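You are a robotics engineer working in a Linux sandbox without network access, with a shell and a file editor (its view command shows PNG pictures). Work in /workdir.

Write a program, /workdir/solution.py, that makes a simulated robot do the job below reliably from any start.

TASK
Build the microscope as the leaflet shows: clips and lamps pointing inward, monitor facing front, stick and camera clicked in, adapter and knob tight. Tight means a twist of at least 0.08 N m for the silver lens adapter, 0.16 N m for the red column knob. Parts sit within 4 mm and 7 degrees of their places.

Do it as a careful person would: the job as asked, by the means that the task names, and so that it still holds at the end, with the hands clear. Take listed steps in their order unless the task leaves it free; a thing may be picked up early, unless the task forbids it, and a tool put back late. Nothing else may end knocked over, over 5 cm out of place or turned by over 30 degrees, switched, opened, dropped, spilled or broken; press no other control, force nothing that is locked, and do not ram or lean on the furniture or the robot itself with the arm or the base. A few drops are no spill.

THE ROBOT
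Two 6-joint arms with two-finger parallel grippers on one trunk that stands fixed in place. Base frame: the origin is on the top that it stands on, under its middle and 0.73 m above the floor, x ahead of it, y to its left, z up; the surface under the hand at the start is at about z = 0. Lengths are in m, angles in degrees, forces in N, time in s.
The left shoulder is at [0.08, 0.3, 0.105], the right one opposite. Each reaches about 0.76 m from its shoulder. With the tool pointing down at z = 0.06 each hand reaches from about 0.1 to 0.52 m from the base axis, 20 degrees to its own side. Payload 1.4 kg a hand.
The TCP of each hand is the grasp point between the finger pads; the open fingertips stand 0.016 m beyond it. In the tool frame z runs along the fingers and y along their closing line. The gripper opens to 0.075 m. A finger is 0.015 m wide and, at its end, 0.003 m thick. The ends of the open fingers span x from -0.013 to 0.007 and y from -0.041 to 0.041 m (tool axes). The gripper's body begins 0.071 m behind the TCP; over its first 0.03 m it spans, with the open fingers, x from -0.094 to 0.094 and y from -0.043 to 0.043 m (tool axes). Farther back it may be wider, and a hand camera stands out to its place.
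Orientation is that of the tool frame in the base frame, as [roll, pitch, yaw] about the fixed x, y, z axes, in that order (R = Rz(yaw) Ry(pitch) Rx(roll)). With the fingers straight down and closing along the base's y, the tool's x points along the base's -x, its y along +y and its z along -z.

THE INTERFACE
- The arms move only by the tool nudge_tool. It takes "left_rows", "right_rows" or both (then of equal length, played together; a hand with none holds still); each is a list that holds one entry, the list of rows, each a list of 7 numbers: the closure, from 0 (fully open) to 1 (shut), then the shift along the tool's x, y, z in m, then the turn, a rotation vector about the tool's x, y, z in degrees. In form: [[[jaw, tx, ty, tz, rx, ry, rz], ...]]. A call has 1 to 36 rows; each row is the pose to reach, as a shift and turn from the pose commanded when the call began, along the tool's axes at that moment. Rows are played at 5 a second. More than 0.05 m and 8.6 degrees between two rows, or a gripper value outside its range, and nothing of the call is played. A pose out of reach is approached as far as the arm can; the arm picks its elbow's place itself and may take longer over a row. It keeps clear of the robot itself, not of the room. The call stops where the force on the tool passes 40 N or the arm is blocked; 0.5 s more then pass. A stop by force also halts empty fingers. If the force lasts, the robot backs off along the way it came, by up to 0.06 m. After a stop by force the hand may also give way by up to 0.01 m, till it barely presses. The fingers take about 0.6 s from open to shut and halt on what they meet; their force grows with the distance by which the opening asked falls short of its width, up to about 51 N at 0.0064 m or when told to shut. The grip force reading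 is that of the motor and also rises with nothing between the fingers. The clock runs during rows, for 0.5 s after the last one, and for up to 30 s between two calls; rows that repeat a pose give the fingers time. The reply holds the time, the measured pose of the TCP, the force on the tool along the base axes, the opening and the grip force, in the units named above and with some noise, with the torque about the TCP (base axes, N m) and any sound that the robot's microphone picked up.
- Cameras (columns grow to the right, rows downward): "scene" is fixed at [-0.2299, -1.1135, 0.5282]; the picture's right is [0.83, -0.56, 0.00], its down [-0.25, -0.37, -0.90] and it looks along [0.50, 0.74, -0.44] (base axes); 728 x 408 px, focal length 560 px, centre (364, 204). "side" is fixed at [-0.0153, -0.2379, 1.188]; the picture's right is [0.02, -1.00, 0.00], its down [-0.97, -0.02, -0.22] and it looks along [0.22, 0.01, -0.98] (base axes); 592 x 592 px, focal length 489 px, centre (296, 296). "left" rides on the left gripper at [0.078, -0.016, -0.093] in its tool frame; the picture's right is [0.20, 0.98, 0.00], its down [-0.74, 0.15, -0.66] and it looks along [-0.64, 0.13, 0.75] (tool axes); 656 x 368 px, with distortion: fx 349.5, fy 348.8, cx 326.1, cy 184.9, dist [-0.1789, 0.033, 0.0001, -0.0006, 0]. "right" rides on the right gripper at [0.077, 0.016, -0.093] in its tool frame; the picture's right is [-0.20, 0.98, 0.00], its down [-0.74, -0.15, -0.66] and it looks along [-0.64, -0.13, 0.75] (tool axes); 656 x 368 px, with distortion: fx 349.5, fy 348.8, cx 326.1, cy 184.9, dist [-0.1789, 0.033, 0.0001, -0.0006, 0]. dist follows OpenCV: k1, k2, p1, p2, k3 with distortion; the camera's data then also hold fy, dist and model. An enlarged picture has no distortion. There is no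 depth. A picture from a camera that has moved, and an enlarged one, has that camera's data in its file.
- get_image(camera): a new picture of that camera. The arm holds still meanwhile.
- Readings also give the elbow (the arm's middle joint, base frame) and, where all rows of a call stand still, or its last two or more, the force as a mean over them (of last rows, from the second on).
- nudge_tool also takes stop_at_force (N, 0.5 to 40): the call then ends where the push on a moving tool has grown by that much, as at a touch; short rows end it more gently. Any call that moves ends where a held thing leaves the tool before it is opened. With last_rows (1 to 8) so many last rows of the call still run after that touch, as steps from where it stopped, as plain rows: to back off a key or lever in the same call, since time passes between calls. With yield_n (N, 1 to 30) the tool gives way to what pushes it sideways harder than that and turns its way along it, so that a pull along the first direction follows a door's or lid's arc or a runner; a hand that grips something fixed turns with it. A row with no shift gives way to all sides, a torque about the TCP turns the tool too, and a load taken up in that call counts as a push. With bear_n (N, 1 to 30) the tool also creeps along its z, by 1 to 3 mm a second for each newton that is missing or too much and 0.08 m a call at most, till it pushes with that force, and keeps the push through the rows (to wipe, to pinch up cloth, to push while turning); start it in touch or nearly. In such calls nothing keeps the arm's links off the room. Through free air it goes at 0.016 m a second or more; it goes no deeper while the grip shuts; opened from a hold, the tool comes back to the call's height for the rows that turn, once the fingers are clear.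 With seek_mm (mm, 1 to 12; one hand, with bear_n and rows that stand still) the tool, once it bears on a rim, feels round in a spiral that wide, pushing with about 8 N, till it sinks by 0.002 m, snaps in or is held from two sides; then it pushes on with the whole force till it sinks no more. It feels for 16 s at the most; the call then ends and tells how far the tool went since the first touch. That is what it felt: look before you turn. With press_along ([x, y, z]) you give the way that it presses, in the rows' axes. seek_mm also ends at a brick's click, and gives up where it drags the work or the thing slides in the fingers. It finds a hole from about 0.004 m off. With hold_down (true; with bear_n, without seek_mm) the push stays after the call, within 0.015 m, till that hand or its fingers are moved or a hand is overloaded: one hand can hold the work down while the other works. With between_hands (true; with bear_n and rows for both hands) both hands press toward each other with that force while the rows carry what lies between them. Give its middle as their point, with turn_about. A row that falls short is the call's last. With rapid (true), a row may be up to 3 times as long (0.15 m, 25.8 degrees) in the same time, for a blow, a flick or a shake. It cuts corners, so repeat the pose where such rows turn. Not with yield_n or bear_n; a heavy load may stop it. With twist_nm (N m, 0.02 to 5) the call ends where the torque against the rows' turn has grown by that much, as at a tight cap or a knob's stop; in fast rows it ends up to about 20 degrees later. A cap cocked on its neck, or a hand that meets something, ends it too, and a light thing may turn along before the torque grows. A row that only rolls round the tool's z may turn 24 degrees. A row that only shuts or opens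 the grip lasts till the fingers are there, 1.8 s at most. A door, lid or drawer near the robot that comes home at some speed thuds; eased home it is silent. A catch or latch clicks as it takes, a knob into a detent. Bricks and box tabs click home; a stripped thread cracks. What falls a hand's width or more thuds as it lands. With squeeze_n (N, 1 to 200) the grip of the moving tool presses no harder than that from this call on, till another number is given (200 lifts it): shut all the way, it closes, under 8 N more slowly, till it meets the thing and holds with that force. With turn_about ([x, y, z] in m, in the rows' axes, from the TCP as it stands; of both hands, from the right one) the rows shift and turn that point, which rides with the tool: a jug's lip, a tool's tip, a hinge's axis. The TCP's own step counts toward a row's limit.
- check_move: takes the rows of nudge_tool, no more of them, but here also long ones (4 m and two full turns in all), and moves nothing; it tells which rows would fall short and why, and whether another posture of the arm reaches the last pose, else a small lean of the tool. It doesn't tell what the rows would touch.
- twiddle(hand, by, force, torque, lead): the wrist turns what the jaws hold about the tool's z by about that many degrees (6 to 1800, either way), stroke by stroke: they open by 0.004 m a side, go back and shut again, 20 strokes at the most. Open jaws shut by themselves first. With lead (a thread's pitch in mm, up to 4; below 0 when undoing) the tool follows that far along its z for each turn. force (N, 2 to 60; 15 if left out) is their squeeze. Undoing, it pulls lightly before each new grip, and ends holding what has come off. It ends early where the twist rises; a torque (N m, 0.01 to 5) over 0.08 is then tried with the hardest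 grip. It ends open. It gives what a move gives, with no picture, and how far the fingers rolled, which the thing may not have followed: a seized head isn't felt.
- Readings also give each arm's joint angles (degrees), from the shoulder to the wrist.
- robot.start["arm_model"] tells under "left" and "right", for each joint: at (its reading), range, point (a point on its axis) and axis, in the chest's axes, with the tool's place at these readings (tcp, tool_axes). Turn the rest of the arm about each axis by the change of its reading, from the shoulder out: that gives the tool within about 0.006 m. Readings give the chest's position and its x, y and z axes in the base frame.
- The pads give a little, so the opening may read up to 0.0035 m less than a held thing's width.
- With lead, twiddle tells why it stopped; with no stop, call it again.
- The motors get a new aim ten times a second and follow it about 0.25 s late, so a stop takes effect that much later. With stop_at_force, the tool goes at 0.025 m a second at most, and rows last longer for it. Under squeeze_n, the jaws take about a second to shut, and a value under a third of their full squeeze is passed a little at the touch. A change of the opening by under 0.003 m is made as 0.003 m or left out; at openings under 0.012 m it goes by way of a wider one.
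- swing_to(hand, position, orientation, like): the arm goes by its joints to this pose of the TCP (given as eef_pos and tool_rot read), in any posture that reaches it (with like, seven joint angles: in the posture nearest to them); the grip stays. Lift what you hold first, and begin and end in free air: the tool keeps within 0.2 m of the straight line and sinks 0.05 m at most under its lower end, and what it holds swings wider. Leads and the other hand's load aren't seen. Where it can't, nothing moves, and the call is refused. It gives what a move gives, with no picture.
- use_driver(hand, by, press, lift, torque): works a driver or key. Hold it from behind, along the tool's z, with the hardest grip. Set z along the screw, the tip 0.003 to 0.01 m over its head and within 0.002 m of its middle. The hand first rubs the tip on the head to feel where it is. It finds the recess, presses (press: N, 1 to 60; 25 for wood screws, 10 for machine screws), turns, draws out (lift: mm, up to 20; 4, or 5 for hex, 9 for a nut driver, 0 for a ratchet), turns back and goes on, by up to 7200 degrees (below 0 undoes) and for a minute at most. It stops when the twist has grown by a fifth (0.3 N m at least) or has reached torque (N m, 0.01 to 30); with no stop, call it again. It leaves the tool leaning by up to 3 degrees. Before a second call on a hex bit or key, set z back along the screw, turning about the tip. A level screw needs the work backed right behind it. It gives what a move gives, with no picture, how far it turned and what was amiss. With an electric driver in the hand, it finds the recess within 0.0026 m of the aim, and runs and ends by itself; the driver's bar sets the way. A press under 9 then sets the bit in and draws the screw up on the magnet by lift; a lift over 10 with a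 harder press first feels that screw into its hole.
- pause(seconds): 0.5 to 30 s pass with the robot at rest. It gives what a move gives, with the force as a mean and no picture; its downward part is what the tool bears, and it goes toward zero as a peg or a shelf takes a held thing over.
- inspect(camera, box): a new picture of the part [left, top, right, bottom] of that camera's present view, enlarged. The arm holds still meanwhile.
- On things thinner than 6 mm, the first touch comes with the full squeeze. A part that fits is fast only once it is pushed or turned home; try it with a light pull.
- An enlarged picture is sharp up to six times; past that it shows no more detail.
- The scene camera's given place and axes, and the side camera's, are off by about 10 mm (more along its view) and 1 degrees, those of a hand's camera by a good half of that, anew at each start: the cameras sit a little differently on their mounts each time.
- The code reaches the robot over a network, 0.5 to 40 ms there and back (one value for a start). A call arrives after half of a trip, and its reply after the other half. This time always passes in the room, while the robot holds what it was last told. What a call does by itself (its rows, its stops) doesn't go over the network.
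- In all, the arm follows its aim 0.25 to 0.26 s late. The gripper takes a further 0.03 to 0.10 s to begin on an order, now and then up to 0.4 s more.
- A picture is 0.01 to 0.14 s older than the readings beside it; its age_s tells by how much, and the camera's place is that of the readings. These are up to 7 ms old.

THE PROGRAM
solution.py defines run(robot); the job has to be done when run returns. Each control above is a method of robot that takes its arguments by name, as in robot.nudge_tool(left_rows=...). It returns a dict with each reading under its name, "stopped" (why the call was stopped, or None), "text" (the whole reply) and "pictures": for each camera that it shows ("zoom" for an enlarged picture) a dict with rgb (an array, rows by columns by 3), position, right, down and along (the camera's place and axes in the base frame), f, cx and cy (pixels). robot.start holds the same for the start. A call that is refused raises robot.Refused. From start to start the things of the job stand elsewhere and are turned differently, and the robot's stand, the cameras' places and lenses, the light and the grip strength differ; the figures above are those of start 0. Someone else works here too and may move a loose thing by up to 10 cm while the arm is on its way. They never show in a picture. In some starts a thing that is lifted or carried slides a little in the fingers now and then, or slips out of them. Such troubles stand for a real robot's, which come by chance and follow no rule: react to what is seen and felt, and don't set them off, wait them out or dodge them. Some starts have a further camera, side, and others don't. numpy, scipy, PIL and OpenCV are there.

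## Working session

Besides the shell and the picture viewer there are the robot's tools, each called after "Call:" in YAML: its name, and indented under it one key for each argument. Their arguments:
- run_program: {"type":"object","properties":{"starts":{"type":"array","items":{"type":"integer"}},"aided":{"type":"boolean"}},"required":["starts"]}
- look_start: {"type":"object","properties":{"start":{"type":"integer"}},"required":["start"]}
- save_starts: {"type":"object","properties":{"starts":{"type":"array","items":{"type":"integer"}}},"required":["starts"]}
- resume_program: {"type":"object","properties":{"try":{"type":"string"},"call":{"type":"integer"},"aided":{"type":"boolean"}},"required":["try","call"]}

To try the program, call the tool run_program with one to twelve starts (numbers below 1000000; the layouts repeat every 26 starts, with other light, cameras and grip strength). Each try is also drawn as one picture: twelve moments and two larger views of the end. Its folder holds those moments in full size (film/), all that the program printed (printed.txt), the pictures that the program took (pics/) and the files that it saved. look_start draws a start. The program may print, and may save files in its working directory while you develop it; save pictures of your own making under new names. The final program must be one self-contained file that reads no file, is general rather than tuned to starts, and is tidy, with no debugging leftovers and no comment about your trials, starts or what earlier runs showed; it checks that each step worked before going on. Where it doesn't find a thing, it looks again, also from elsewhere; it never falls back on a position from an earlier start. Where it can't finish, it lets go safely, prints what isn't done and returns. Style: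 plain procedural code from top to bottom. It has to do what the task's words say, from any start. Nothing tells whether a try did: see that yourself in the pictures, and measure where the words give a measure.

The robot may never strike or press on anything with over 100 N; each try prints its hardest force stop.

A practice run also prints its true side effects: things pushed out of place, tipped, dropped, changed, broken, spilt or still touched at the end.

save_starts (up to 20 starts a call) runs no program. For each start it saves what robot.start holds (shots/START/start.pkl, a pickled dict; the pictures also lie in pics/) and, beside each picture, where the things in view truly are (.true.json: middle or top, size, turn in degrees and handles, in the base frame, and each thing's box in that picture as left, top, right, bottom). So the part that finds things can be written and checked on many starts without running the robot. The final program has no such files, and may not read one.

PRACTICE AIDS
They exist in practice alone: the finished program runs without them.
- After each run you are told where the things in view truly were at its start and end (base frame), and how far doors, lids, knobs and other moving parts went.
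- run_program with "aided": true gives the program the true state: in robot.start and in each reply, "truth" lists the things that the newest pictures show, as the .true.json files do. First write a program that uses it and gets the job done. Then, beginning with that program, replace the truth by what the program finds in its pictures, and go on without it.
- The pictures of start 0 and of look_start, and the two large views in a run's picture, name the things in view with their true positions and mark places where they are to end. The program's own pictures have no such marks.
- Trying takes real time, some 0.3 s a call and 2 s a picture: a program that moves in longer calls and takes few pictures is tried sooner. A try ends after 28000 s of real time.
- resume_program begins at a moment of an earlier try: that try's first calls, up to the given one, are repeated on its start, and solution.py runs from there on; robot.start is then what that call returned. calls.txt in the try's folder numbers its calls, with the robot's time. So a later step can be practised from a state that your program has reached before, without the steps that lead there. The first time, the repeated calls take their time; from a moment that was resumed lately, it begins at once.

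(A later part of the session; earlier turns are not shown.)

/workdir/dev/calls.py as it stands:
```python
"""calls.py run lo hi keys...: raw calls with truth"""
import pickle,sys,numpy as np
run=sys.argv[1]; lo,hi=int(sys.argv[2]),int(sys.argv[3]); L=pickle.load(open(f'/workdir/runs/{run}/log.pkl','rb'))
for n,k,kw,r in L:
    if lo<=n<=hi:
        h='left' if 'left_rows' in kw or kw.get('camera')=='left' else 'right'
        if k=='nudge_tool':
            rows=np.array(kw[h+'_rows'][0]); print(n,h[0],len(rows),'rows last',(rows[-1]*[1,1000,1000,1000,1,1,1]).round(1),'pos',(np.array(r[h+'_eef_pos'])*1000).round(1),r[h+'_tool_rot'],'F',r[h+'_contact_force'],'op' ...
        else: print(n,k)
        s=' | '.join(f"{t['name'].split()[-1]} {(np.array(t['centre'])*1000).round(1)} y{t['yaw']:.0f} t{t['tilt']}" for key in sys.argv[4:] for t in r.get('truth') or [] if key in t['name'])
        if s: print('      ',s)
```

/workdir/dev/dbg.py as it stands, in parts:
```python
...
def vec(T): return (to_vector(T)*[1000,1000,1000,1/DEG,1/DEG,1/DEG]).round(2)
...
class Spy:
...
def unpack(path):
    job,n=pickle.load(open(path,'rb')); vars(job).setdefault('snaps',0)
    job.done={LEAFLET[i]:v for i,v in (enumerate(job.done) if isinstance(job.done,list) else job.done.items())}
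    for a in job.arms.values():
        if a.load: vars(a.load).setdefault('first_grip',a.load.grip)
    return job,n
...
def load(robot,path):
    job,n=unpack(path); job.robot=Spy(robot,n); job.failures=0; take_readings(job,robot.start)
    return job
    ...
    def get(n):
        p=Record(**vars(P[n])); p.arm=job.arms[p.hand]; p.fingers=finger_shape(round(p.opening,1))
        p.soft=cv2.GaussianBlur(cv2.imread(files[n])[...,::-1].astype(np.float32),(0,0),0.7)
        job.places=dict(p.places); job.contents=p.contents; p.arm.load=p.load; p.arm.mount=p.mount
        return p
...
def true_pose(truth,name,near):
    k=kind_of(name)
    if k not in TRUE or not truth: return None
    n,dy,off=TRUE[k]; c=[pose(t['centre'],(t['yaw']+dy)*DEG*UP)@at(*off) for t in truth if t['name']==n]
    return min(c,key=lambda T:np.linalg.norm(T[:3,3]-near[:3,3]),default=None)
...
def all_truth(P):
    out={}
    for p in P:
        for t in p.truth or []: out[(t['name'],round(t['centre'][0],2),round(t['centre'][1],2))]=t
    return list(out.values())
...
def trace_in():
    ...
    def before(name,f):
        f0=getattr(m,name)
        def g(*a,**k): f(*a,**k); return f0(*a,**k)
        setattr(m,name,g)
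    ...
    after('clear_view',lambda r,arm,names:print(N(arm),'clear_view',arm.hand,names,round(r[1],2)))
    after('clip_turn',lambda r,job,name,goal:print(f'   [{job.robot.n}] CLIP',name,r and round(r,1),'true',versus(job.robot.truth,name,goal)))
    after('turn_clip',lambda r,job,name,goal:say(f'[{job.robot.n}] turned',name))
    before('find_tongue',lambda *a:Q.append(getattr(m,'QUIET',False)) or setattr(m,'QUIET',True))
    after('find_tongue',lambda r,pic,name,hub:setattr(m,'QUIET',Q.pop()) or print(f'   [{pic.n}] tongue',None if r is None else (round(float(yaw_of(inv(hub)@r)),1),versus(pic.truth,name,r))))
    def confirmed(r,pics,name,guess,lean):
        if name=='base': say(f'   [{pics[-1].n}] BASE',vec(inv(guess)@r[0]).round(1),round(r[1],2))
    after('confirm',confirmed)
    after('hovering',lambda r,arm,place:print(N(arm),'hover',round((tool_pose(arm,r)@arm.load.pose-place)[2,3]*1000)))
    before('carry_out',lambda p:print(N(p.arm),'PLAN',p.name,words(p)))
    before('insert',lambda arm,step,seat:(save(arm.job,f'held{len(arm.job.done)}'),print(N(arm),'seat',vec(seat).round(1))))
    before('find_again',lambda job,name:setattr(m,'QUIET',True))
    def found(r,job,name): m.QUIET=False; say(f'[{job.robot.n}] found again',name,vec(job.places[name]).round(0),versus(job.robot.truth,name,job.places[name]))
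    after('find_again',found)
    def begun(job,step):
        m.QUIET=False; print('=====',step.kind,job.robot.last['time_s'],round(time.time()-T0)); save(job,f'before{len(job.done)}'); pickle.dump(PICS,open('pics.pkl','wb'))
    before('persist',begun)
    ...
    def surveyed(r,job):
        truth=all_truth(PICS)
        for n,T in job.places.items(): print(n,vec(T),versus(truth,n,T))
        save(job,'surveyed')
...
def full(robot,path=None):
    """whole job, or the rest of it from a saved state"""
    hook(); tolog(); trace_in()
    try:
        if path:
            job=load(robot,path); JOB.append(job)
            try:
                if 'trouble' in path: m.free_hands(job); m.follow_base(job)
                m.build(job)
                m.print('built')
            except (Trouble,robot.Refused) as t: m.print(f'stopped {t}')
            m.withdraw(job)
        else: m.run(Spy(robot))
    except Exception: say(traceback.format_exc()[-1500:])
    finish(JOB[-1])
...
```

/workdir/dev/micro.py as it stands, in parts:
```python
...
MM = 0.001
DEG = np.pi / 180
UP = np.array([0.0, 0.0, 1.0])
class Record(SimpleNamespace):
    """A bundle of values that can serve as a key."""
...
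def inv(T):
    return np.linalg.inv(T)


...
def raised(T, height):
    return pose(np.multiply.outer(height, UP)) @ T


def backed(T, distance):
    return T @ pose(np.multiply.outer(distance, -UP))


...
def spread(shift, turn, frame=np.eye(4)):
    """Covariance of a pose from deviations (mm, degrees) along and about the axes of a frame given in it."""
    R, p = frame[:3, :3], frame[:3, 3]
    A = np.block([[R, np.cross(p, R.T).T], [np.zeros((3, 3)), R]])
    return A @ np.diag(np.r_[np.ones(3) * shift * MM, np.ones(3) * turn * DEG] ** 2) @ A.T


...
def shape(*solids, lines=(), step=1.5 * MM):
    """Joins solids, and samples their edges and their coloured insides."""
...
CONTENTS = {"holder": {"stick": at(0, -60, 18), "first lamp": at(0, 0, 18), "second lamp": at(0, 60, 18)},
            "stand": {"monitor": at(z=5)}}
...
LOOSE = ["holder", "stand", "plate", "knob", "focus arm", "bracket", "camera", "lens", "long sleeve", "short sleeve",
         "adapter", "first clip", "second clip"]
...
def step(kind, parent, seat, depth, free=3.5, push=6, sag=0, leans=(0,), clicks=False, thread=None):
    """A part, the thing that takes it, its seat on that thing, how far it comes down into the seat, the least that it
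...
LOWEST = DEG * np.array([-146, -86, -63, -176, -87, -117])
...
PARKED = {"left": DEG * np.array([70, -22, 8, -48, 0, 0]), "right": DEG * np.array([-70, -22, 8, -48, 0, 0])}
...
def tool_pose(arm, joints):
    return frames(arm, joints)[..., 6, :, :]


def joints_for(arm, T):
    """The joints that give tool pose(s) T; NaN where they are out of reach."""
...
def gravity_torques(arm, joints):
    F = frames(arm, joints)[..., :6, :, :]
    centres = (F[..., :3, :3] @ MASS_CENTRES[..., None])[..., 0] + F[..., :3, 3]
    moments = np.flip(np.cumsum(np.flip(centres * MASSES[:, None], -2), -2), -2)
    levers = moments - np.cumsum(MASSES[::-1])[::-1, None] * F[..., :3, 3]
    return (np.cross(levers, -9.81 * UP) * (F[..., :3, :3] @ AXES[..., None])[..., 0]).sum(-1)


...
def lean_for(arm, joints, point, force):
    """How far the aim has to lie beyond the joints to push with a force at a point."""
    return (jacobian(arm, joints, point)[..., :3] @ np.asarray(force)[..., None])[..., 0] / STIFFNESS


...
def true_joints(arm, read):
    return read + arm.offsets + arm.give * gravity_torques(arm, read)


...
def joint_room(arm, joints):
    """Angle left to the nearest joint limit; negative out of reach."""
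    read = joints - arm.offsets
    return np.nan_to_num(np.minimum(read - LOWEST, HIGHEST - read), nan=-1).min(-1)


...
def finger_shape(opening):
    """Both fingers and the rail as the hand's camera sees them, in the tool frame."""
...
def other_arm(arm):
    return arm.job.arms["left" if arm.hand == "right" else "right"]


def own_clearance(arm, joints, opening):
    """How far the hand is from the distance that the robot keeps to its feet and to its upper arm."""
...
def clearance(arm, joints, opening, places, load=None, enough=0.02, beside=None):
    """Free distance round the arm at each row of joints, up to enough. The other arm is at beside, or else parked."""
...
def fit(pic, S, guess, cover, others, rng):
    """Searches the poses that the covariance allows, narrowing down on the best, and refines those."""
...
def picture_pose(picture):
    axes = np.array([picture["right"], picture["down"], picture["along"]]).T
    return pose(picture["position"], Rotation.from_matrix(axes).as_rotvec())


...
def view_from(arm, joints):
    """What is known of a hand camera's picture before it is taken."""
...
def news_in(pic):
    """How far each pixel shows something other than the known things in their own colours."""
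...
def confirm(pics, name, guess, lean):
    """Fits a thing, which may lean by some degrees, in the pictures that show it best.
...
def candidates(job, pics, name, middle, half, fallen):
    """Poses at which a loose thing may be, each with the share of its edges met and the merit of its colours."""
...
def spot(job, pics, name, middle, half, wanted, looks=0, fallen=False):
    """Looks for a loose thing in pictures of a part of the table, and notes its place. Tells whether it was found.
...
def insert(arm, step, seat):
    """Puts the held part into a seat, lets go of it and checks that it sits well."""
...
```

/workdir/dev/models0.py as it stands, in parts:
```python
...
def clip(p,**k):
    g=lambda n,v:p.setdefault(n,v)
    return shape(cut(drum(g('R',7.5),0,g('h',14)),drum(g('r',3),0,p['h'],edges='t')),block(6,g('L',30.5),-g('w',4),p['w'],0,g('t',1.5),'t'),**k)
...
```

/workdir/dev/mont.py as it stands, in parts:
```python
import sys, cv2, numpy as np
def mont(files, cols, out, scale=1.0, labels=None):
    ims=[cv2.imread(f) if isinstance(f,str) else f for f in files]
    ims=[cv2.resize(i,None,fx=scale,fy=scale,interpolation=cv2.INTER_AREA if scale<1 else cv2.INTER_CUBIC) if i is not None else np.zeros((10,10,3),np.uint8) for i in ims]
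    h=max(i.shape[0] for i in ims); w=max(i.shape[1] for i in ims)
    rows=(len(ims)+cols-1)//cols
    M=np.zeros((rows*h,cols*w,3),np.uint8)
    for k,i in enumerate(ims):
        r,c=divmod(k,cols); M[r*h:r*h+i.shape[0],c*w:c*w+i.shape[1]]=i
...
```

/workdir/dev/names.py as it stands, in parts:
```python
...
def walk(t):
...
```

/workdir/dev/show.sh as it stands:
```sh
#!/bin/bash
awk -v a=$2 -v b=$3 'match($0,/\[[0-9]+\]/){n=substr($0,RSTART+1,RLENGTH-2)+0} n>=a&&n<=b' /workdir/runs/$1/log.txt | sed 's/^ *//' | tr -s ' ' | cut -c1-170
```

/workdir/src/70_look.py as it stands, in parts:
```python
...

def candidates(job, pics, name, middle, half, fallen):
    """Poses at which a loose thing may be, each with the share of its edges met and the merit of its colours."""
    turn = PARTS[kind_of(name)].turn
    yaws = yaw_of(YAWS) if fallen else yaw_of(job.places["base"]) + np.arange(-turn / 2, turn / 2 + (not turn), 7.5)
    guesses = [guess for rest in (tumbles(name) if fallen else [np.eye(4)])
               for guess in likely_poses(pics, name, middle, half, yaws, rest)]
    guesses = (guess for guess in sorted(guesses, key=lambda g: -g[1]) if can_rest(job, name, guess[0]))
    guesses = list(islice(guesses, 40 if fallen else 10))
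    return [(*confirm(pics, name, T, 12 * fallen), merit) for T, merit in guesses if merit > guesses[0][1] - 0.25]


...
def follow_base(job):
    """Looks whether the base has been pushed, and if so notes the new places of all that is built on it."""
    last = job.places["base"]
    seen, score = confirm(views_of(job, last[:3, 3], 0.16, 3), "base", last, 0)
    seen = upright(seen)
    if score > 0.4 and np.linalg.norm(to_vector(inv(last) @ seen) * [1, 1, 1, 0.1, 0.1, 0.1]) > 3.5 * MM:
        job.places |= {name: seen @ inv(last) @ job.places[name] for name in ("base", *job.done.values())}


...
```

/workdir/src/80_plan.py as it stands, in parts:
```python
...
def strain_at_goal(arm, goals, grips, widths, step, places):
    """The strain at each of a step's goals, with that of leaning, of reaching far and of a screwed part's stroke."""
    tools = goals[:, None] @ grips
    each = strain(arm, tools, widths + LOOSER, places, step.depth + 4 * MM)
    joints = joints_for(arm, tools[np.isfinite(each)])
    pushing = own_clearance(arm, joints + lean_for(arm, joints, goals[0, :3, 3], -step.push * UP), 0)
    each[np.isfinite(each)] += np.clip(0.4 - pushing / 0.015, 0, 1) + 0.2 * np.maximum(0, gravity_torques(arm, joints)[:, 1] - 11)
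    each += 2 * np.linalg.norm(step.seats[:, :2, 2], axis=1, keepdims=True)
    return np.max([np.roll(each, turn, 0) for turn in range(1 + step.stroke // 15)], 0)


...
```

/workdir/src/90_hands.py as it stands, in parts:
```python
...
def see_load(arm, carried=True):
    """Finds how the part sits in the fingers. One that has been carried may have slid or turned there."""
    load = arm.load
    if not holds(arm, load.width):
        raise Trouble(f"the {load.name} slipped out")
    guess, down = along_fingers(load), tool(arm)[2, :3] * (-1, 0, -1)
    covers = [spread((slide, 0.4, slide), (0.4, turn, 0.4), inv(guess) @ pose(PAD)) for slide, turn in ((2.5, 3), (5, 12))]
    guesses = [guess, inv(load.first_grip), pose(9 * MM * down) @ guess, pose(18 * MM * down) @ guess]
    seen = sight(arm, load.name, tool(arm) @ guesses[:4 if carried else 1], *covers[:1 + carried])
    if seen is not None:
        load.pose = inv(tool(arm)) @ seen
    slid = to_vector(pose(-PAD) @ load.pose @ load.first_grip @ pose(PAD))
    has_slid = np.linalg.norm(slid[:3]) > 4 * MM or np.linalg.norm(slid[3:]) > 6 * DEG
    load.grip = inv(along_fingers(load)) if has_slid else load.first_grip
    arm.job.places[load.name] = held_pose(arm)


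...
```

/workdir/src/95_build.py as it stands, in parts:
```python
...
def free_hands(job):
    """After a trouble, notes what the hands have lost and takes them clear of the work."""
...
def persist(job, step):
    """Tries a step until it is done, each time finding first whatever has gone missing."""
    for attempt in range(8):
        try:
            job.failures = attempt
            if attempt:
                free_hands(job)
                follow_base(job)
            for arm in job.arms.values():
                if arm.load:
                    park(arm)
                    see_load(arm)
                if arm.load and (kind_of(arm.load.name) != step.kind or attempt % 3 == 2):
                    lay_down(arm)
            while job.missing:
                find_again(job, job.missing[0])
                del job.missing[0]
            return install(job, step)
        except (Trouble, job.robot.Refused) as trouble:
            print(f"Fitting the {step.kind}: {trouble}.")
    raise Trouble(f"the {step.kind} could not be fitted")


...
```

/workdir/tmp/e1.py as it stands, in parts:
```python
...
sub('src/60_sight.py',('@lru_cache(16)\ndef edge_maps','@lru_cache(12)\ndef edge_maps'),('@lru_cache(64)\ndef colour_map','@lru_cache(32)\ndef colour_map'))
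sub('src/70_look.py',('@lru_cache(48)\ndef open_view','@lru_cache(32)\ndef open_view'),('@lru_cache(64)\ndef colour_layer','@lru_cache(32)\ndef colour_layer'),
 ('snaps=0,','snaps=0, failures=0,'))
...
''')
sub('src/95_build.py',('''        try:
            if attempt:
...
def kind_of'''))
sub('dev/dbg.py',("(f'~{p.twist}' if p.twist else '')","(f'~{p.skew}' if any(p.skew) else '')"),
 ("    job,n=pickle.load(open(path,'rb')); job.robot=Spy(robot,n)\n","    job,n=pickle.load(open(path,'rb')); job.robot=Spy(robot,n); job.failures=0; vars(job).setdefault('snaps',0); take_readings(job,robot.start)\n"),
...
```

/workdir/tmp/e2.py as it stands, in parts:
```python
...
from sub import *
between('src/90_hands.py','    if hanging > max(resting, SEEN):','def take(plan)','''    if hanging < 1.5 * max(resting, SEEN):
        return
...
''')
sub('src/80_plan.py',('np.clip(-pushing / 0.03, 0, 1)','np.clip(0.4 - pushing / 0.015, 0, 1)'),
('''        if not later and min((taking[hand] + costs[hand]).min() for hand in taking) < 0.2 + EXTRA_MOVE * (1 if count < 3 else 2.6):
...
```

View /tmp/a.jpg

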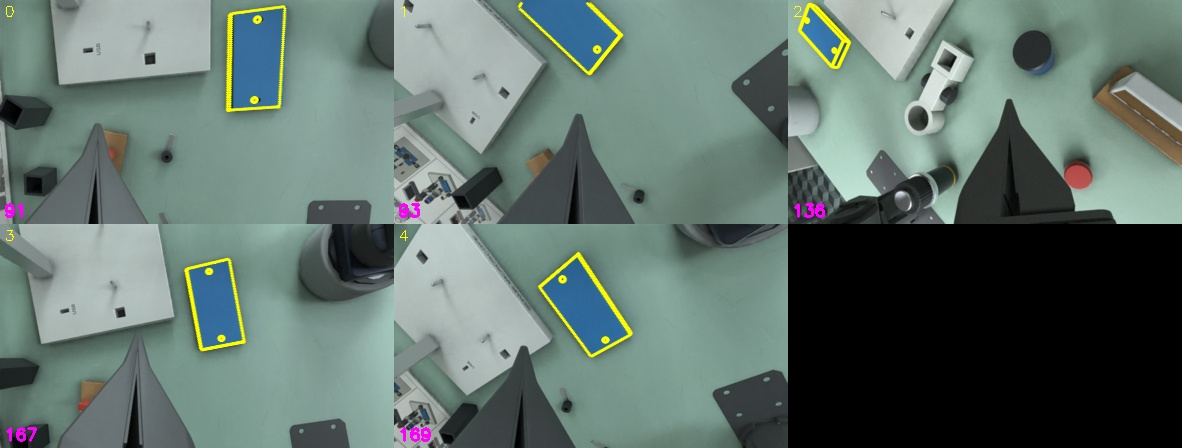

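```bash
cd /workdir; cat > dev/replay.py <<'E'
"""survey offline from a self-contained run's pictures, with the calibration of a logged run of the same start"""
import sys,glob,json; sys.path.insert(0,'/workdir/dev')
from dbg import *
run,ref,lo,hi=sys.argv[1],sys.argv[2],int(sys.argv[3]),int(sys.argv[4])
job,n=unpack(f'/workdir/runs/{ref}/surveyed.pkl'); true=dict(job.places)
job.places={k:v for k,v in true.items() if k in('table','mast','left foot','right foot','base','surroundings')}
pics=[]
for f in sorted(glob.glob(f'/workdir/runs/{run}/pics/*_zoom.png'),key=lambda f:int(os.path.basename(f).split('_')[0])):
    k=int(os.path.basename(f).split('_')[0])
    if not lo<=k<=hi: continue
    z=json.load(open(f[:-3]+'json')); soft=cv2.GaussianBlur(cv2.imread(f)[...,::-1].astype(np.float32),(0,0),0.7); best=None
    for arm in job.arms.values():
        read=joints_for(arm.stated,picture_pose(z)@inv(arm.stated.mount))
        if not joint_room(arm.stated if False else Record(offsets=0),read)>0: continue
        arm.opening=0; arm.joints=true_joints(arm,read); o=other_arm(arm); o.joints=PARKED[o.hand]; pic=view_from(arm,arm.joints)
        pic.soft=soft; pic.f,pic.centre,pic.size=z['f'],np.array([z['cx'],z['cy']])-0.5,np.array(soft.shape[1::-1])
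        sc=fit(pic,pic.fingers,inv(arm.mount),spread(0.5,0.1),[],job.rng)[1]
        if best is None or sc>best[0]: best=sc,pic
    pic=best[1]; pic.n=k; pic.news=news_in(pic); pics.append(pic)
print([(p.n,p.arm.hand[0]) for p in pics])
base=job.places['base']
for name in LOOSE:
    fits=candidates(job,pics,name,base[:2,3]+(0.04,-0.06),(0.28,0.5),False)
    fits.sort(key=lambda f:-f[1]-0.5*f[2])
    ok=spot(job,pics,name,base[:2,3]+(0.04,-0.06),(0.28,0.5),0.48,0)
    print(name,ok,'true',vec(true[name])[[0,1,5]].round(0),[(*vec(T)[[0,1,5]].round(0).astype(int).tolist(),round(float(s),2),round(m_,2)) for T,s,m_ in fits[:3]])
E
grep -n "inspect" runs/040_start122/calls.txt | awk '{print $1}' | cut -d: -f2 | tr '\n' ' ' | cut -c1-330; echo; python3 dev/replay.py 040_start122 041_start122 104 141 2>&1 | cut -c1-220
```

```text
7 11 15 17 20 22 24 26 28 30 32 34 36 38 40 42 44 49 52 54 56 58 60 62 64 66 68 70 72 74 76 79 81 83 85 87 89 91 93 96 98 100 102 104 106 108 110 112 114 117 119 125 127 129 130 132 133 142 143 147 149 157 158 160 162 163 169 170 179 180 182 184 187 188 190 193 194 198 199 208 209 211 213 216 218 222 223 229 233 235 237 239 241 

[(104, 'l'), (106, 'l'), (108, 'l'), (110, 'l'), (112, 'l'), (115, 'l'), (117, 'l'), (119, 'l'), (123, 'r'), (125, 'r'), (127, 'r'), (129, 'r'), (131, 'r'), (134, 'r'), (136, 'r'), (138, 'r'), (141, 'r')]
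holder False true [370. 188.   1.] [(367, 188, 1, 0.41, 0.98), (367, 189, 2, 0.48, 0.82)]
stand True true [ 525. -380.    8.] [(367, 160, 1, 0.5, 0.67), (525, -379, 8, 0.53, 0.56), (525, -379, 8, 0.52, 0.46)]
plate True true [258. 123. -80.] [(257, 122, -80, 0.81, 0.86), (257, 121, -80, 0.85, 0.62), (258, 122, 100, 0.81, 0.67)]
knob True true [ 305. -454.   -0.] [(305, -454, 0, 0.59, 0.54)]
focus arm True true [ 244. -224.   -7.] [(244, -224, -7, 0.76, 0.6), (244, -224, -7, 0.76, 0.4), (244, -224, -7, 0.74, 0.44)]
bracket False true [ 515. -145.  -96.] [(513, -142, -96, 0.62, 0.77), (513, -142, -96, 0.61, 0.6), (513, -142, -96, 0.62, 0.56)]
camera True true [ 349. -327.    4.] [(349, -327, 0, 0.68, 0.55), (455, 123, 0, 0.28, 0.42), (367, 249, 1, 0.13, 0.36)]
lens True true [ 165. -324.   -0.] [(164, -323, 0, 0.57, 0.45), (446, 119, 0, 0.1, 0.53), (268, 370, 0, 0.1, 0.34)]
long sleeve True true [452. 119.  75.] [(452, 121, -16, 0.78, 0.43), (436, 193, -16, 0.31, 0.31), (403, 372, 0, 0.2, 0.29)]
short sleeve True true [436. 192. -15.] [(436, 193, -15, 0.67, 0.44), (510, -341, -8, 0.24, 0.22), (369, 249, 18, 0.14, 0.26)]
adapter True true [ 255. -316.   -0.] [(254, -316, 0, 0.57, 0.49), (547, 349, 1, 0.28, 0.3), (502, -269, -1, 0.11, 0.38)]
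first clip True true [ 184.  243. -127.] [(184, 243, -125, 0.72, 0.62), (240, 267, -75, 0.68, 0.63), (184, 243, 97, 0.59, 0.47)]
second clip True true [240. 266. -74.] [(240, 267, -75, 0.68, 0.63), (240, 267, 144, 0.58, 0.5), (527, -154, 177, 0.36, 0.41)]
```

```bash
cd /workdir; cat > dev/sv.py <<'E'
"""offline survey pictures of a logged run"""
import sys,glob; sys.path.insert(0,'/workdir/dev')
from dbg import *
def survey_pics(run):
    st='surveyed' if os.path.exists(f'/workdir/runs/{run}/surveyed.pkl') else os.path.basename(glob.glob(f'/workdir/runs/{run}/trouble*.pkl')[0])[:-4]
    job,n=unpack(f'/workdir/runs/{run}/{st}.pkl'); P=[p for p in pickle.load(open(f'/workdir/runs/{run}/pics.pkl','rb')) if p.n<=n]
    files=sorted(glob.glob(f'/workdir/runs/{run}/pics/*_zoom.png'),key=lambda f:int(os.path.basename(f).split('_')[0]))
    truth=all_truth(P); true=dict(job.places); pics=[]; last=max(i for i,p in enumerate(P) if 'anything' in p.places or not np.allclose(p.places.get('base',0),true['base']))
    job.places={k:v for k,v in true.items() if k in('table','mast','left foot','right foot','base','surroundings')}; job.places['loose parts']=true['base']
    for p,f in list(zip(P,files))[last+1:last+17]:
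        p=Record(**vars(p)); p.arm=job.arms[p.hand]; p.fingers=finger_shape(round(p.opening,1))
        p.soft=cv2.GaussianBlur(cv2.imread(f)[...,::-1].astype(np.float32),(0,0),0.7); assert tuple(p.size)==p.soft.shape[1::-1]
        p.news=news_in(p); pics.append(p)
    return job,pics,truth
def right(truth,name,T):
    if name in CONTENTS:
        part=list(CONTENTS[name])[0]; W=true_pose(truth,part,T); return W is not None and np.linalg.norm((W-T@CONTENTS[name][part])[:2,3])<0.012
    W=true_pose(truth,name,T); return W is not None and np.linalg.norm((W-T)[:2,3])<0.012
if __name__=='__main__':
  for run in sys.argv[1:]:
    job,pics,truth=survey_pics(run); base=job.places['base']
    for name in ('holder','stand'):
        fits=candidates(job,pics,name,base[:2,3]+(0.04,-0.06),(0.28,0.5),False); out={True:[],False:[]}
        for T,s,me in sorted(fits,key=lambda f:-f[1]-0.5*f[2]):
            ok=right(truth,name,T)
            if len(out[ok])<2: out[ok].append(f"{s:.2f}/{me:.2f}/"+','.join(f"{confirm(pics,part,T@pl,0)[1]:.2f}" for part,pl in CONTENTS[name].items()))
        print(run[-8:],name,'TRUE',*out[True],' FALSE',*out[False],flush=True)
E
(python3 dev/sv.py 041_start151 041_start122 041_start104 041_start114 041_start130 041_start135 041_start148 > /tmp/o1 2>&1 & python3 dev/sv.py 041_start139 041_start145 039_start30 039_start32 039_start34 039_start38 039_start57 039_start73 > /tmp/o2 2>&1; wait); cat /tmp/o1 /tmp/o2 | cut -c1-170
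```

```text
start151 holder TRUE 0.41/0.96/0.56,0.55,0.58 0.45/0.78/0.56,0.54,0.58  FALSE 0.20/0.71/0.09,0.30,0.55
start151 stand TRUE 0.53/0.40/0.64  FALSE 0.52/0.48/0.14 0.37/0.61/0.28
start122 holder TRUE 0.48/0.96/0.60,0.62,0.61 0.33/0.78/0.60,0.63,0.61  FALSE
start122 stand TRUE 0.46/0.57/0.77  FALSE 0.47/0.61/0.22 0.37/0.62/0.13
start104 holder TRUE 0.53/0.73/0.53,0.58,0.48 0.51/0.66/0.53,0.57,0.47  FALSE 0.41/0.59/0.10,0.13,0.22 0.28/0.56/0.24,0.15,0.58
start104 stand TRUE 0.58/0.52/0.67 0.58/0.45/0.67  FALSE 0.44/0.53/0.15 0.41/0.54/0.15
start114 holder TRUE 0.56/0.84/0.59,0.62,0.61 0.50/0.95/0.59,0.62,0.61  FALSE 0.28/0.73/0.22,0.16,0.54
start114 stand TRUE 0.69/0.61/0.73 0.62/0.48/0.74  FALSE 0.48/0.63/0.19 0.48/0.55/0.20
start130 holder TRUE 0.63/0.80/0.60,0.64,0.56 0.63/0.63/0.60,0.63,0.56  FALSE 0.39/0.56/0.17,0.20,0.23 0.36/0.55/0.22,0.17,0.64
start130 stand TRUE 0.61/0.53/0.74 0.65/0.39/0.74  FALSE 0.43/0.52/0.21 0.42/0.53/0.13
start135 holder TRUE 0.53/0.88/0.47,0.51,0.53 0.51/0.74/0.48,0.50,0.53  FALSE
start135 stand TRUE 0.54/0.49/0.53 0.57/0.36/0.57  FALSE 0.48/0.48/0.26 0.44/0.53/0.12
start148 holder TRUE 0.35/0.93/0.52,0.55,0.54  FALSE 0.31/0.76/0.52,0.55,0.56 0.15/0.70/0.20,0.21,0.46
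start148 stand TRUE 0.58/0.52/0.66 0.58/0.42/0.63  FALSE 0.40/0.60/0.20 0.34/0.61/0.11
start139 holder TRUE 0.63/0.96/0.56,0.62,0.56 0.55/0.75/0.56,0.62,0.56  FALSE
start139 stand TRUE 0.57/0.41/0.66  FALSE 0.46/0.61/0.27 0.38/0.53/0.12
start145 holder TRUE 0.46/0.88/0.44,0.58,0.54 0.46/0.70/0.44,0.58,0.55  FALSE 0.27/0.73/0.44,0.54,0.55 0.24/0.67/0.10,0.22,0.56
start145 stand TRUE 0.52/0.54/0.65 0.52/0.42/0.65  FALSE 0.37/0.60/0.12 0.38/0.52/0.13
_start30 holder TRUE 0.54/0.90/0.54,0.63,0.65 0.53/0.78/0.54,0.63,0.65  FALSE 0.14/0.69/0.14,0.12,0.61
_start30 stand TRUE 0.50/0.52/0.73 0.49/0.38/0.73  FALSE 0.50/0.61/0.25 0.47/0.53/0.13
_start32 holder TRUE 0.48/0.92/0.50,0.60,0.54 0.46/0.76/0.47,0.56,0.53  FALSE
_start32 stand TRUE 0.45/0.49/0.66  FALSE 0.44/0.55/0.12 0.32/0.59/0.13
_start34 holder TRUE 0.51/0.84/0.55,0.60,0.57 0.51/0.68/0.55,0.60,0.57  FALSE 0.24/0.62/0.12,0.12,0.60
_start34 stand TRUE 0.48/0.52/0.59 0.51/0.38/0.61  FALSE 0.41/0.41/0.22 0.35/0.50/0.26
_start38 holder TRUE 0.48/0.83/0.48,0.59,0.60 0.39/0.76/0.47,0.59,0.60  FALSE 0.11/0.67/0.10,0.13,0.58
_start38 stand TRUE 0.56/0.53/0.62 0.54/0.41/0.62  FALSE 0.38/0.63/0.14 0.38/0.54/0.14
_start57 holder TRUE 0.51/0.89/0.54,0.58,0.53 0.57/0.69/0.54,0.52,0.54  FALSE
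_start57 stand TRUE 0.62/0.53/0.64 0.62/0.41/0.64  FALSE 0.53/0.53/0.26 0.51/0.51/0.26
_start73 holder TRUE 0.48/0.96/0.57,0.57,0.59 0.51/0.79/0.58,0.56,0.59  FALSE 0.35/0.71/0.61,0.57,0.61
_start73 stand TRUE 0.64/0.52/0.69 0.62/0.45/0.69  FALSE 0.48/0.62/0.25 0.52/0.45/0.12
```

```bash
cd /workdir; python3 - <<'E'
import sys; sys.path.insert(0,'dev'); from sub import *
sub('src/70_look.py',("""def candidates(job, pics, name, middle, half, fallen):""",'''def confirm_filled(job, pics, name, guess, lean):
    """The same, with what stands in a holder counting for more than the holder itself."""
    T, score = confirm(pics, name, guess, lean)
    inside = [confirm(pics, part, T @ place, 0)[1] for part, place in job.contents.get(name, {}).items()]
    return T, (score + 2 * np.mean(inside or score)) / 3


def candidates(job, pics, name, middle, half, fallen):'''),
("""[(*confirm(pics, name, T, 12 * fallen), merit) for T, merit in guesses if merit > guesses[0][1] - 0.25]""",
"""[(*confirm_filled(job, pics, name, T, 12 * fallen), merit) for T, merit in guesses if merit > guesses[0][1] - 0.25]"""))
sub('src/80_plan.py',("""    joints = joints_for(arm, tools[np.isfinite(each)])
    pushing = own_clearance(arm, joints + lean_for(arm, joints, goals[0, :3, 3], -step.push * UP), 0)
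    each[np.isfinite(each)] += np.clip(0.4 - pushing / 0.015, 0, 1) + 0.2 * np.maximum(0, gravity_torques(arm, joints)[:, 1] - 11)
""","""    joints, over = (joints_for(arm, raised(tools[np.isfinite(each)], height)) for height in (0, step.depth))
    pushing = own_clearance(arm, joints + lean_for(arm, joints, goals[0, :3, 3], -step.push * UP), 0)
    stretch = np.maximum(0, 1 - (over[:, 2] - arm.offsets[2] - LOWEST[2]) / (20 * DEG))
    each[np.isfinite(each)] += (np.clip(0.4 - pushing / 0.015, 0, 1) + 1.5 * stretch ** 2
                                + 0.2 * np.maximum(0, gravity_torques(arm, joints)[:, 1] - 11))
"""))
sub('src/90_hands.py',("if has_slid else load.first_grip","if has_slid or arm.job.failures else load.first_grip"))
sub('dev/dbg.py',("round((tool_pose(arm,r)@arm.load.pose-place)[2,3]*1000))","np.round((tool_pose(arm,r)@arm.load.pose-place)[2,3]*1000))"))
E
(cd dev; sh build.sh; python3 names.py); sh dev/show.sh 041_start130 1008 1096 | grep -v " d=\[" | cut -c1-180 | head -60
```

```text
2253 lines; long: []
[1010] wiped [-2.7 1.1 16.2 0.1 0.6 -0.8] [-2.7, -0.6, 1.2] q [-20. -1. -5. -10. 30. 69.]
[1012] engage False [-1.2 0.2 -1.1 0.3 0.7 -1. ]
[1014] to 22.0 [-1.6 1. 19.6 0.3 1. -1. ] [-0.1, 0.8, -1.7]
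[1015] load True [ 0.1 -0.2 -0.5 0. 0.3 -0. ]
[1019] load True [ 0. -0.3 -0.6 -0. 0.1 -0.1]
[1022] wiped [-1.1 -0.5 16.6 -0.2 0.3 -0.8] [-2.3, 0.0, -1.3] q [-19. 0. -6. -11. 30. 67.]
[1025] wiped [-0.3 -3. 14.7 -0.8 0.2 -0.6] [3.9, -0.2, 5.9] q [-19. 0. -6. -12. 31. 67.]
[1026] engage True [-1.1 -2.2 -4.1 -0.6 0.5 -0.7]
[1027] to -1.5 [ 0.7 -3. 11.5 -1.7 -2. -0.7] [1.7, 0.7, 9.7]
[1029] wiped [ 0. -3.2 12.6 -1.1 0.2 -0.9] [-3.3, -0.2, 1.0] q [-19. -0. -5. -12. 31. 67.]
[1030] to -1.5 [ 0.7 -3.3 11. -2.2 -1.9 -0.7] [1.0, 0.0, 8.5]
[1032] wiped [-0.2 -4.2 12.6 -1.1 -0.1 -1. ] [-2.1, 0.3, 1.2] q [-19. -0. -4. -13. 31. 67.]
[1033] to -1.5 [ 0.4 -4.3 11.6 -2.1 -2.2 -1. ] [1.4, 0.5, 7.5]
[1035] wiped [-0.1 -4.6 12.7 -1.3 -0.1 -1.1] [-3.8, 1.8, 0.7] q [-19. -0. -4. -13. 31. 67.]
[1036] to -1.5 [ 0.4 -4.8 11.4 -2.3 -2. -1. ] [0.3, 0.1, 8.4]
[1038] wiped [-0.1 -4.8 12.4 -1.3 -0.3 -1.1] [-0.3, 0.3, 3.0] q [-19. -1. -4. -13. 31. 67.]
[1038] slide_home False [-0.1 -4.8 12.4 -1.3 -0.3 -1.1]
[1040] to 22.0 [-2.4 -4.1 20. -1.4 0. -1. ] [-3.0, 0.4, -4.8]
[1041] load True [ 0.2 -0.2 -0.6 -0.1 0.1 -0.1]
[1045] load True [ 0.4 -0.2 -0.6 -0.1 0. -0.1]
[1046] clear_view left ('monitor', 'bracket') 0
[1048] wiped [ 0.3 0.9 15.9 0.1 0.1 -0.6] [-4.3, -0.3, -3.3] q [-19. 0. -6. -10. 30. 68.]
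[1049] engage True [ 0.1 0.5 -2.9 0.3 0.6 -0.8]
[1050] to -1.5 [ 2.1 0.3 12.3 -0.6 -2.2 -0.6] [1.0, -0.4, 8.4]
[1052] wiped [ 0.5 -1.8 13.1 -0.5 -0.4 -0.6] [-0.3, 1.1, 2.8] q [-19. -1. -5. -12. 31. 67.]
[1053] to -1.5 [ 1.6 -2. 11.9 -1.2 -2.3 -0.4] [1.6, 0.0, 6.1]
[1055] wiped [ 1.2 -1.2 12.4 -0.7 -0.3 -0.6] [-3.6, -0.9, -0.8] q [-19. -0. -4. -12. 31. 68.]
[1056] to -1.5 [ 1.4 -2.2 11.6 -1.5 -2.7 -0.7] [1.1, 0.5, 6.3]
[1058] wiped [ 0.9 -2.2 12.2 -0.7 -0.4 -0.7] [-1.5, 0.6, 3.0] q [-19. -0. -4. -12. 31. 68.]
[1059] to -1.5 [ 2.1 -2.1 11.3 -1.5 -2.5 -0.4] [1.0, -0.5, 7.2]
[1061] wiped [ 1.2 -2.3 12.3 -0.7 -0.3 -0.7] [-4.1, -0.5, -0.4] q [-19. -0. -5. -12. 31. 68.]
[1061] slide_home False [ 1.2 -2.3 12.3 -0.7 -0.3 -0.7]
[1063] to 22.0 [-0.6 -0.4 20.2 -0.2 -0.3 -0.8] [-3.5, -0.2, -5.4]
[1064] load True [ 0.5 -0.5 -0.8 -0.1 0. -0.3]
[1065] clear_view left ('monitor', 'bracket') 0.23
[1069] on parent monitor [-4.6 -2.6 -0.9 0.4 -0.1 -1.1]
[1077] heard: pop
[1077] wiped [-1. 2. 9.5 0.9 1.2 -0.9] [-1.9, -0.5, -3.7] q [-18. 1. -6. -10. 30. 69.]
[1078] engage True [ -1.4 3.1 -13.3 1.4 2.6 -1. ]
[1079] to -1.5 [-0.8 3.2 1.3 1.2 2.2 -0.9] [4.0, -1.0, 4.8]
[1080] slide_home True [-1. 2.9 -0.1 1.2 2.2 -0.7]
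[1085] on parent monitor [-0.3 0.3 1.8 -1.3 -0.6 0.6]
[1085] GAP monitor 0.61 err=[-3. -4.6 -3.3] tilt=[ 0. -2.5] yaw=0.1
[1085] clear_view right ('first clip',) 0.83
[1087] tongue (-6.0, 'err=[-0.6 -1.5 0.7] tilt=[-0.2 -0.2] yaw=0.3')
[1087] CLIP first clip -5.8 true err=[-4. -3.8 -0. ] tilt=[0. 0.] yaw=6.1
[1095] >> Straightening the first clip: the first clip is not where it was.
File "/workdir/dev/micro.py", line 2196, in straighten_clips
turn_clip(job, name, goal @ at(yaw=turn - np.clip(turn, -60, 60)))
~~~~~~~~~^^^^^^^^^^^^^^^^^^^^^^^^^^^^^^^^^^^^^^^^^^^^^^^^^^^^^^^^^
File "/workdir/dev/dbg.py", line 117, in g
def g(*a,**k): r=f0(*a,**k); f(r,*a,**k); return r
~~^^^^^^^^
File "/workdir/dev/micro.py", line 2073, in turn_clip
come_in(arm, name, place, grip, opening)
~~~~~~~^^^^^^^^^^^^^^^^^^^^^^^^^^^^^^^^^
File "/workdir/dev/micro.py", line 1701, in come_in
raise Trouble(f"the {name} is not where it was")

[1095] - l tool [ 245.14 -239.67 58.97] q [-65. 35. 3. -93. 26. 16.] F [-0.2, 0.9, -3.5] M [-0.08, 0.02, -0.02] open 22.1 t 1855.2
```

```bash
cd /workdir; sh dev/show.sh 041_start130 982 1022 | grep "bracket\|PLAN\|seat\|hover\|wiped\|GAP" | cut -c1-170 | head -24; sh dev/show.sh 041_start130 1064 1072 | cut -c1-170 | tail -8;  sh dev/show.sh 041_start130 1086 1096 | grep " d=" | cut -c1-170; grep "GAP\|on parent" runs/041_start130/log.txt | tail -12 | cut -c1-150; python3 dev/calls.py 041_start130 1070 1078 | cut -c1-150
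```

```text
[982] PLAN monitor 0.47 r+36
[994] seat [93.2 0. 5. 3.9 -3.9 89.9]
[994] hover 20
[998] r bracket 0.88 d=[-0. -0.6 0. 0.2 -0. -0.7] err=[-3.8 -3.8 0.8] tilt=[-0.2 -2.5] yaw=-0.6
[1002] r bracket 0.91 d=[ 0.2 -1.7 0.3 0.2 -0.2 -0.3] err=[-4.8 -4. 2.1] tilt=[-0.2 -2.3] yaw=-0.2
[1004] wiped [-1.5 0.8 17. 0.2 0.1 -1.2] [-1.1, 0.5, 0.2] q [-20. -1. -5. -10. 30. 69.]
[1007] wiped [-2.8 0.9 15.7 0.4 0.6 -0.9] [-3.7, 1.1, 0.2] q [-20. -1. -5. -10. 30. 69.]
[1010] wiped [-2.7 1.1 16.2 0.1 0.6 -0.8] [-2.7, -0.6, 1.2] q [-20. -1. -5. -10. 30. 69.]
[1016] r bracket 0.70 d=[ 0.3 2. 0.6 -0. -0.3 1.3] err=[-1. -4.1 2.4] tilt=[ 0. -2.2] yaw=0.4
[1020] r bracket 0.66 d=[ 0.2 2.4 0.3 -0.1 -0.2 1.7] err=[-0.6 -4. 1.1] tilt=[ 0.1 -2.3] yaw=0.8
[1022] wiped [-1.1 -0.5 16.6 -0.2 0.3 -0.8] [-2.3, 0.0, -1.3] q [-19. 0. -6. -11. 30. 67.]
[1064] r monitor 0.73 d=[-0.7 0.2 0.1 0. 0. 0.3] err=[ 3.8 -0.1 0.1] tilt=[-5.3 -2. ] yaw=0.2
[1064] load True [ 0.5 -0.5 -0.8 -0.1 0. -0.3]
[1065] r bracket 0.51 d=[ 0.1 1.3 0. 0. -0. 1. ] err=[-2.8 -3.8 0.8] tilt=[-0. -2.5] yaw=1.0
[1065] clear_view left ('monitor', 'bracket') 0.23
[1068] l bracket 0.59 d=[-2.6 2. -0.1 -0.2 -0.1 1.6] err=[-1. -2.1 0.8] tilt=[ 0.2 -2.4] yaw=0.7
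[1069] l monitor 0.74 d=[-4.6 -2.6 -0.9 0.4 -0.1 -1.1] err=[ 3.1 -0. -1.2] tilt=[-5.2 -2.5] yaw=0.7
[1069] l monitor 0.83 d=[-5. -3.6 -0.1 -0.6 -0.3 -1.8] err=[ 2.6 -1.1 -0.4] tilt=[-5.3 -1.4] yaw=-0.0
[1069] on parent monitor [-4.6 -2.6 -0.9 0.4 -0.1 -1.1]
[1087] r first clip 0.53 d=[-2.3 3.2 0.8 0.2 0.1 0.3] err=[-0.8 -1.4 0.8] tilt=[-0.2 -0.1] yaw=6.4
[1092] l first clip 0.55 d=[-0.2 2.7 0.3 0. -0.1 0.1] err=[-1.2 -3.8 0.3] tilt=[-0. 0.1] yaw=0.4
[1095] l first clip 0.00 d=[ 0. 0. -0. -0. -0. -0.] err=[-1.2 -3.8 0.3] tilt=[-0. 0.1] yaw=0.4
   [637] GAP short sleeve 0.21 err=[-2.1 -1.3 -0.4] tilt=[0. 0.] yaw=0.1
   [736] on parent bracket None
   [739] on parent bracket [-0.6  1.2 -0.2  0.5  1.2  0.4]
   [739] GAP bracket 0.44 err=[-3.  -3.8  3.8] tilt=[ 0.  -2.5] yaw=-0.9
   [948] on parent knob [ 1.6 -3.5  0.5  0.3  0.4  0. ]
   [951] on parent knob [ 0.3 -1.2  0.1  0.4 -0.2  0. ]
   [951] GAP knob 0.4 err=[-3.1 -4.3 -0. ] tilt=[0. 0.] yaw=0.0
   [1069] on parent monitor [-4.6 -2.6 -0.9  0.4 -0.1 -1.1]
   [1085] on parent monitor [-0.3  0.3  1.8 -1.3 -0.6  0.6]
   [1085] GAP monitor 0.61 err=[-3.  -4.6 -3.3] tilt=[ 0.  -2.5] yaw=0.1
   [1162] on parent camera [-0.2 -1.4 -1.   0.6 -0.5 -0. ]
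   [1162] GAP camera 0.59 err=[-3.3 -2.4 -0.3] tilt=[-1.8 -0. ] yaw=0.0
1070 l 36 rows last [ 3.00e-01 -4.21e+02  9.44e+01 -7.02e+02 -4.08e+01 -9.09e+01  2.43e+01] pos [402.1 522.8 339.6] [-135.0, 54.8, -94.5] F [2.6, 0.0,
1071 l 13 rows last [   0.3  -21.8  213.4 -108.5  -31.3   -4.5   12.3] pos [178.9 612.3 315. ] [176.8, 63.7, -113.6] F [1.4, 0.8, 2.0] op 0.0521   t 1
1072 r 1 rows last [ 1.   3.9  1.1 -1.9 -0.   0.1 -1.7] pos [ 332.8 -449.2  229.4] [176.8, 36.0, 90.0] F [-0.7, 0.0, -0.1] op 0.0134   t 1795.4
1073 r 1 rows last [ 1.  -0.6  2.3 -0.1 -0.5 -0.2  0.3] pos [ 333.7 -448.6  228.8] [176.9, 35.7, 90.2] F [-0.1, 0.0, -0.9] op 0.0134   t 1796.1
1074 r 1 rows last [ 1.  -2.4 -0.1 -3.  -0.7 -0.5  0.8] pos [ 334.3 -447.9  229.1] [176.9, 35.8, 90.3] F [-0.5, -0.9, -1.5] op 0.0134   t 1796.8
1075 r 1 rows last [ 1.  -0.2 -2.4  2.1  0.5  0.  -0.1] pos [ 334.9 -449.   229.3] [176.6, 35.9, 90.1] F [2.7, 0.2, 1.6] op 0.0134   t 1797.6
1076 r 3 rows last [1.  5.  0.3 4.1 0.1 0.  0.1] pos [ 334.4 -448.4  226. ] [176.2, 36.0, 90.0] F [3.9, -0.3, 2.8] op 0.0134   t 1798.8
1077 r 18 rows last [ 1.   2.8 -3.9  4.4  2.6  0.9 -0.4] pos [ 333.3 -447.5  219.1] [178.0, 35.3, 89.9] F [-1.9, -0.5, -3.7] op 0.0134  pop t 1802.9
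1078 r 4 rows last [ 1.  10.4 -4.   9.   2.3  1.6 -2.1] pos [ 333.6 -446.7  213.1] [179.8, 34.8, 90.9] F [0.4, -0.2, 0.5] op 0.0134   t 1804.2
```

```bash
cd /workdir; python3 - <<'E'
import sys; sys.path.insert(0,'dev'); from sub import *
sub('src/95_build.py',("""                free_hands(job)
                follow_base(job)
""","""                free_hands(job)
            if attempt or any(last.thread for last in list(job.done)[-1:]):
                follow_base(job)
"""),('''    """Tries a step until it is done, each time finding first whatever has gone missing."""''',
'''    """Tries a step until it is done, each time finding first whatever has gone missing.

    A failed try may have pushed the base, and so may the screwing of the step before."""'''))
sub('src/70_look.py',("[1, 1, 1, 0.1, 0.1, 0.1]) > 3.5 * MM","[1, 1, 1, 0.1, 0.1, 0.1]) > 1.8 * MM"))
E
(cd dev; sh build.sh; python3 names.py); cat > /tmp/q.py <<'E'
import sys,json; sys.path.insert(0,'/workdir/dev')
from dbg import *
job,n=unpack('/workdir/runs/041_start104/before14.pkl'); arm=job.arms['right']
print('monitor',vec(job.places['monitor']),'stand',vec(job.places['stand']))
for k in (1053,1057):
    z=json.load(open(f'/workdir/runs/040_start104/pics/{k}_zoom.json'))
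    q=true_joints(arm,joints_for(arm.stated,picture_pose(z)@inv(arm.stated.mount))); T=tool_pose(arm,q)
    print(k,(q/DEG).round(0),'tool in monitor',vec(inv(job.places['monitor'])@T)[:3],'z axis',(inv(job.places['monitor'])@T)[:3,2],'tcp',T[:3,3],'x',T[:3,0])
for b in (0,15,25,35):
    T2=backed(T,-b*MM); q=joints_for(arm,T2)
    print(b,(q/DEG).round(0),{k:round(float(clearance(arm,q[None],30,{k:job.places[k]})[0])*1000,1) for k in ('table','stand','monitor','surroundings')},gravity_torques(arm,q).round(1))
E
python3 /tmp/q.py | cut -c1-220; grep "PLAN monitor" runs/04[01]*/log.txt runs/039*/log.txt | sed 's/runs\///; s/\/log.txt//' | cut -c1-80
```

```text
2256 lines; long: []
monitor [ 435.7  -750.8     4.82    0.09   -0.04  -20.28] stand [ 435.7  -750.8    -0.18    0.09   -0.04  -20.28]
1053 [-31.  62. -68. -17.  63.  65.] tool in monitor [  0.43  54.75 131.58] z axis [-0.002 -0.909 -0.418] tcp [ 0.455 -0.7    0.136] x [ 0.145  0.393 -0.908]
1057 [-33.  57. -43. -38.  63.  62.] tool in monitor [ 1.81 41.39 76.74] z axis [-0.005 -0.914 -0.406] tcp [ 0.452 -0.713  0.082] x [ 0.139  0.383 -0.913]
0 [-33.  57. -43. -38.  63.  62.] {'table': 20.0, 'stand': 20.0, 'monitor': 6.2, 'surroundings': 20.0} [-0.1 12.9  5.8  0.6 -0.5 -0. ]
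15 [-34.  57. -42. -43.  63.  59.] {'table': 20.0, 'stand': 20.0, 'monitor': 6.3, 'surroundings': 20.0} [-0.1 12.9  5.9  0.6 -0.5  0. ]
25 [-35.  57. -41. -45.  62.  57.] {'table': 17.1, 'stand': 20.0, 'monitor': 6.3, 'surroundings': 20.0} [-0.1 13.   5.9  0.7 -0.5 -0. ]
35 [-36.  57. -40. -48.  62.  55.] {'table': 13.0, 'stand': 20.0, 'monitor': 6.4, 'surroundings': 20.0} [-0.1 13.   5.9  0.7 -0.5  0. ]
041_start104:   [912] PLAN monitor 0.94 r+66_
041_start104:   [940] PLAN monitor 0.48 r+36
041_start122:   [1032] PLAN monitor 0.64 r+0>l+72
041_start122:   [1061] PLAN monitor 0.00 l+72
041_start130:   [951] PLAN monitor 0.93 r+66_
041_start130:   [982] PLAN monitor 0.47 r+36
041_start135:   [922] PLAN monitor 1.55 r+30_
041_start135:   [950] PLAN monitor 1.09 r+0>l+96
041_start135:   [978] PLAN monitor 0.44 l+96
041_start139:   [906] PLAN monitor 0.86 r+36
041_start145:   [896] PLAN monitor 0.59 r+36
041_start148:   [1011] PLAN monitor 0.64 r+0>l+72
041_start148:   [1049] PLAN monitor 0.00 l+72
039_start30:   [841] PLAN monitor 0.27 r+36
039_start32:   [851] PLAN monitor 0.39 r+36
039_start34:   [866] PLAN monitor 0.28 r+36
039_start34:   [880] PLAN monitor 0.49 r+36
039_start38:   [923] PLAN monitor 0.45 r+36
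039_start39:   [375] PLAN monitor 1.39 r+66~(7, 0)_
039_start39:   [1024] PLAN monitor 0.51 r+36
039_start40:   [959] PLAN monitor 1.83 r+72~(14, 0)_
039_start40:   [991] PLAN monitor 0.59 r+48
039_start43:   [854] PLAN monitor 0.30 r+36
039_start57:   [965] PLAN monitor 1.54 r+30_
039_start57:   [987] PLAN monitor 1.08 r+0>l+96
039_start57:   [1014] PLAN monitor 0.44 l+96
039_start73:   [1043] PLAN monitor 0.63 r-6>l+66
039_start73:   [1078] PLAN monitor 0.00 l+66
```

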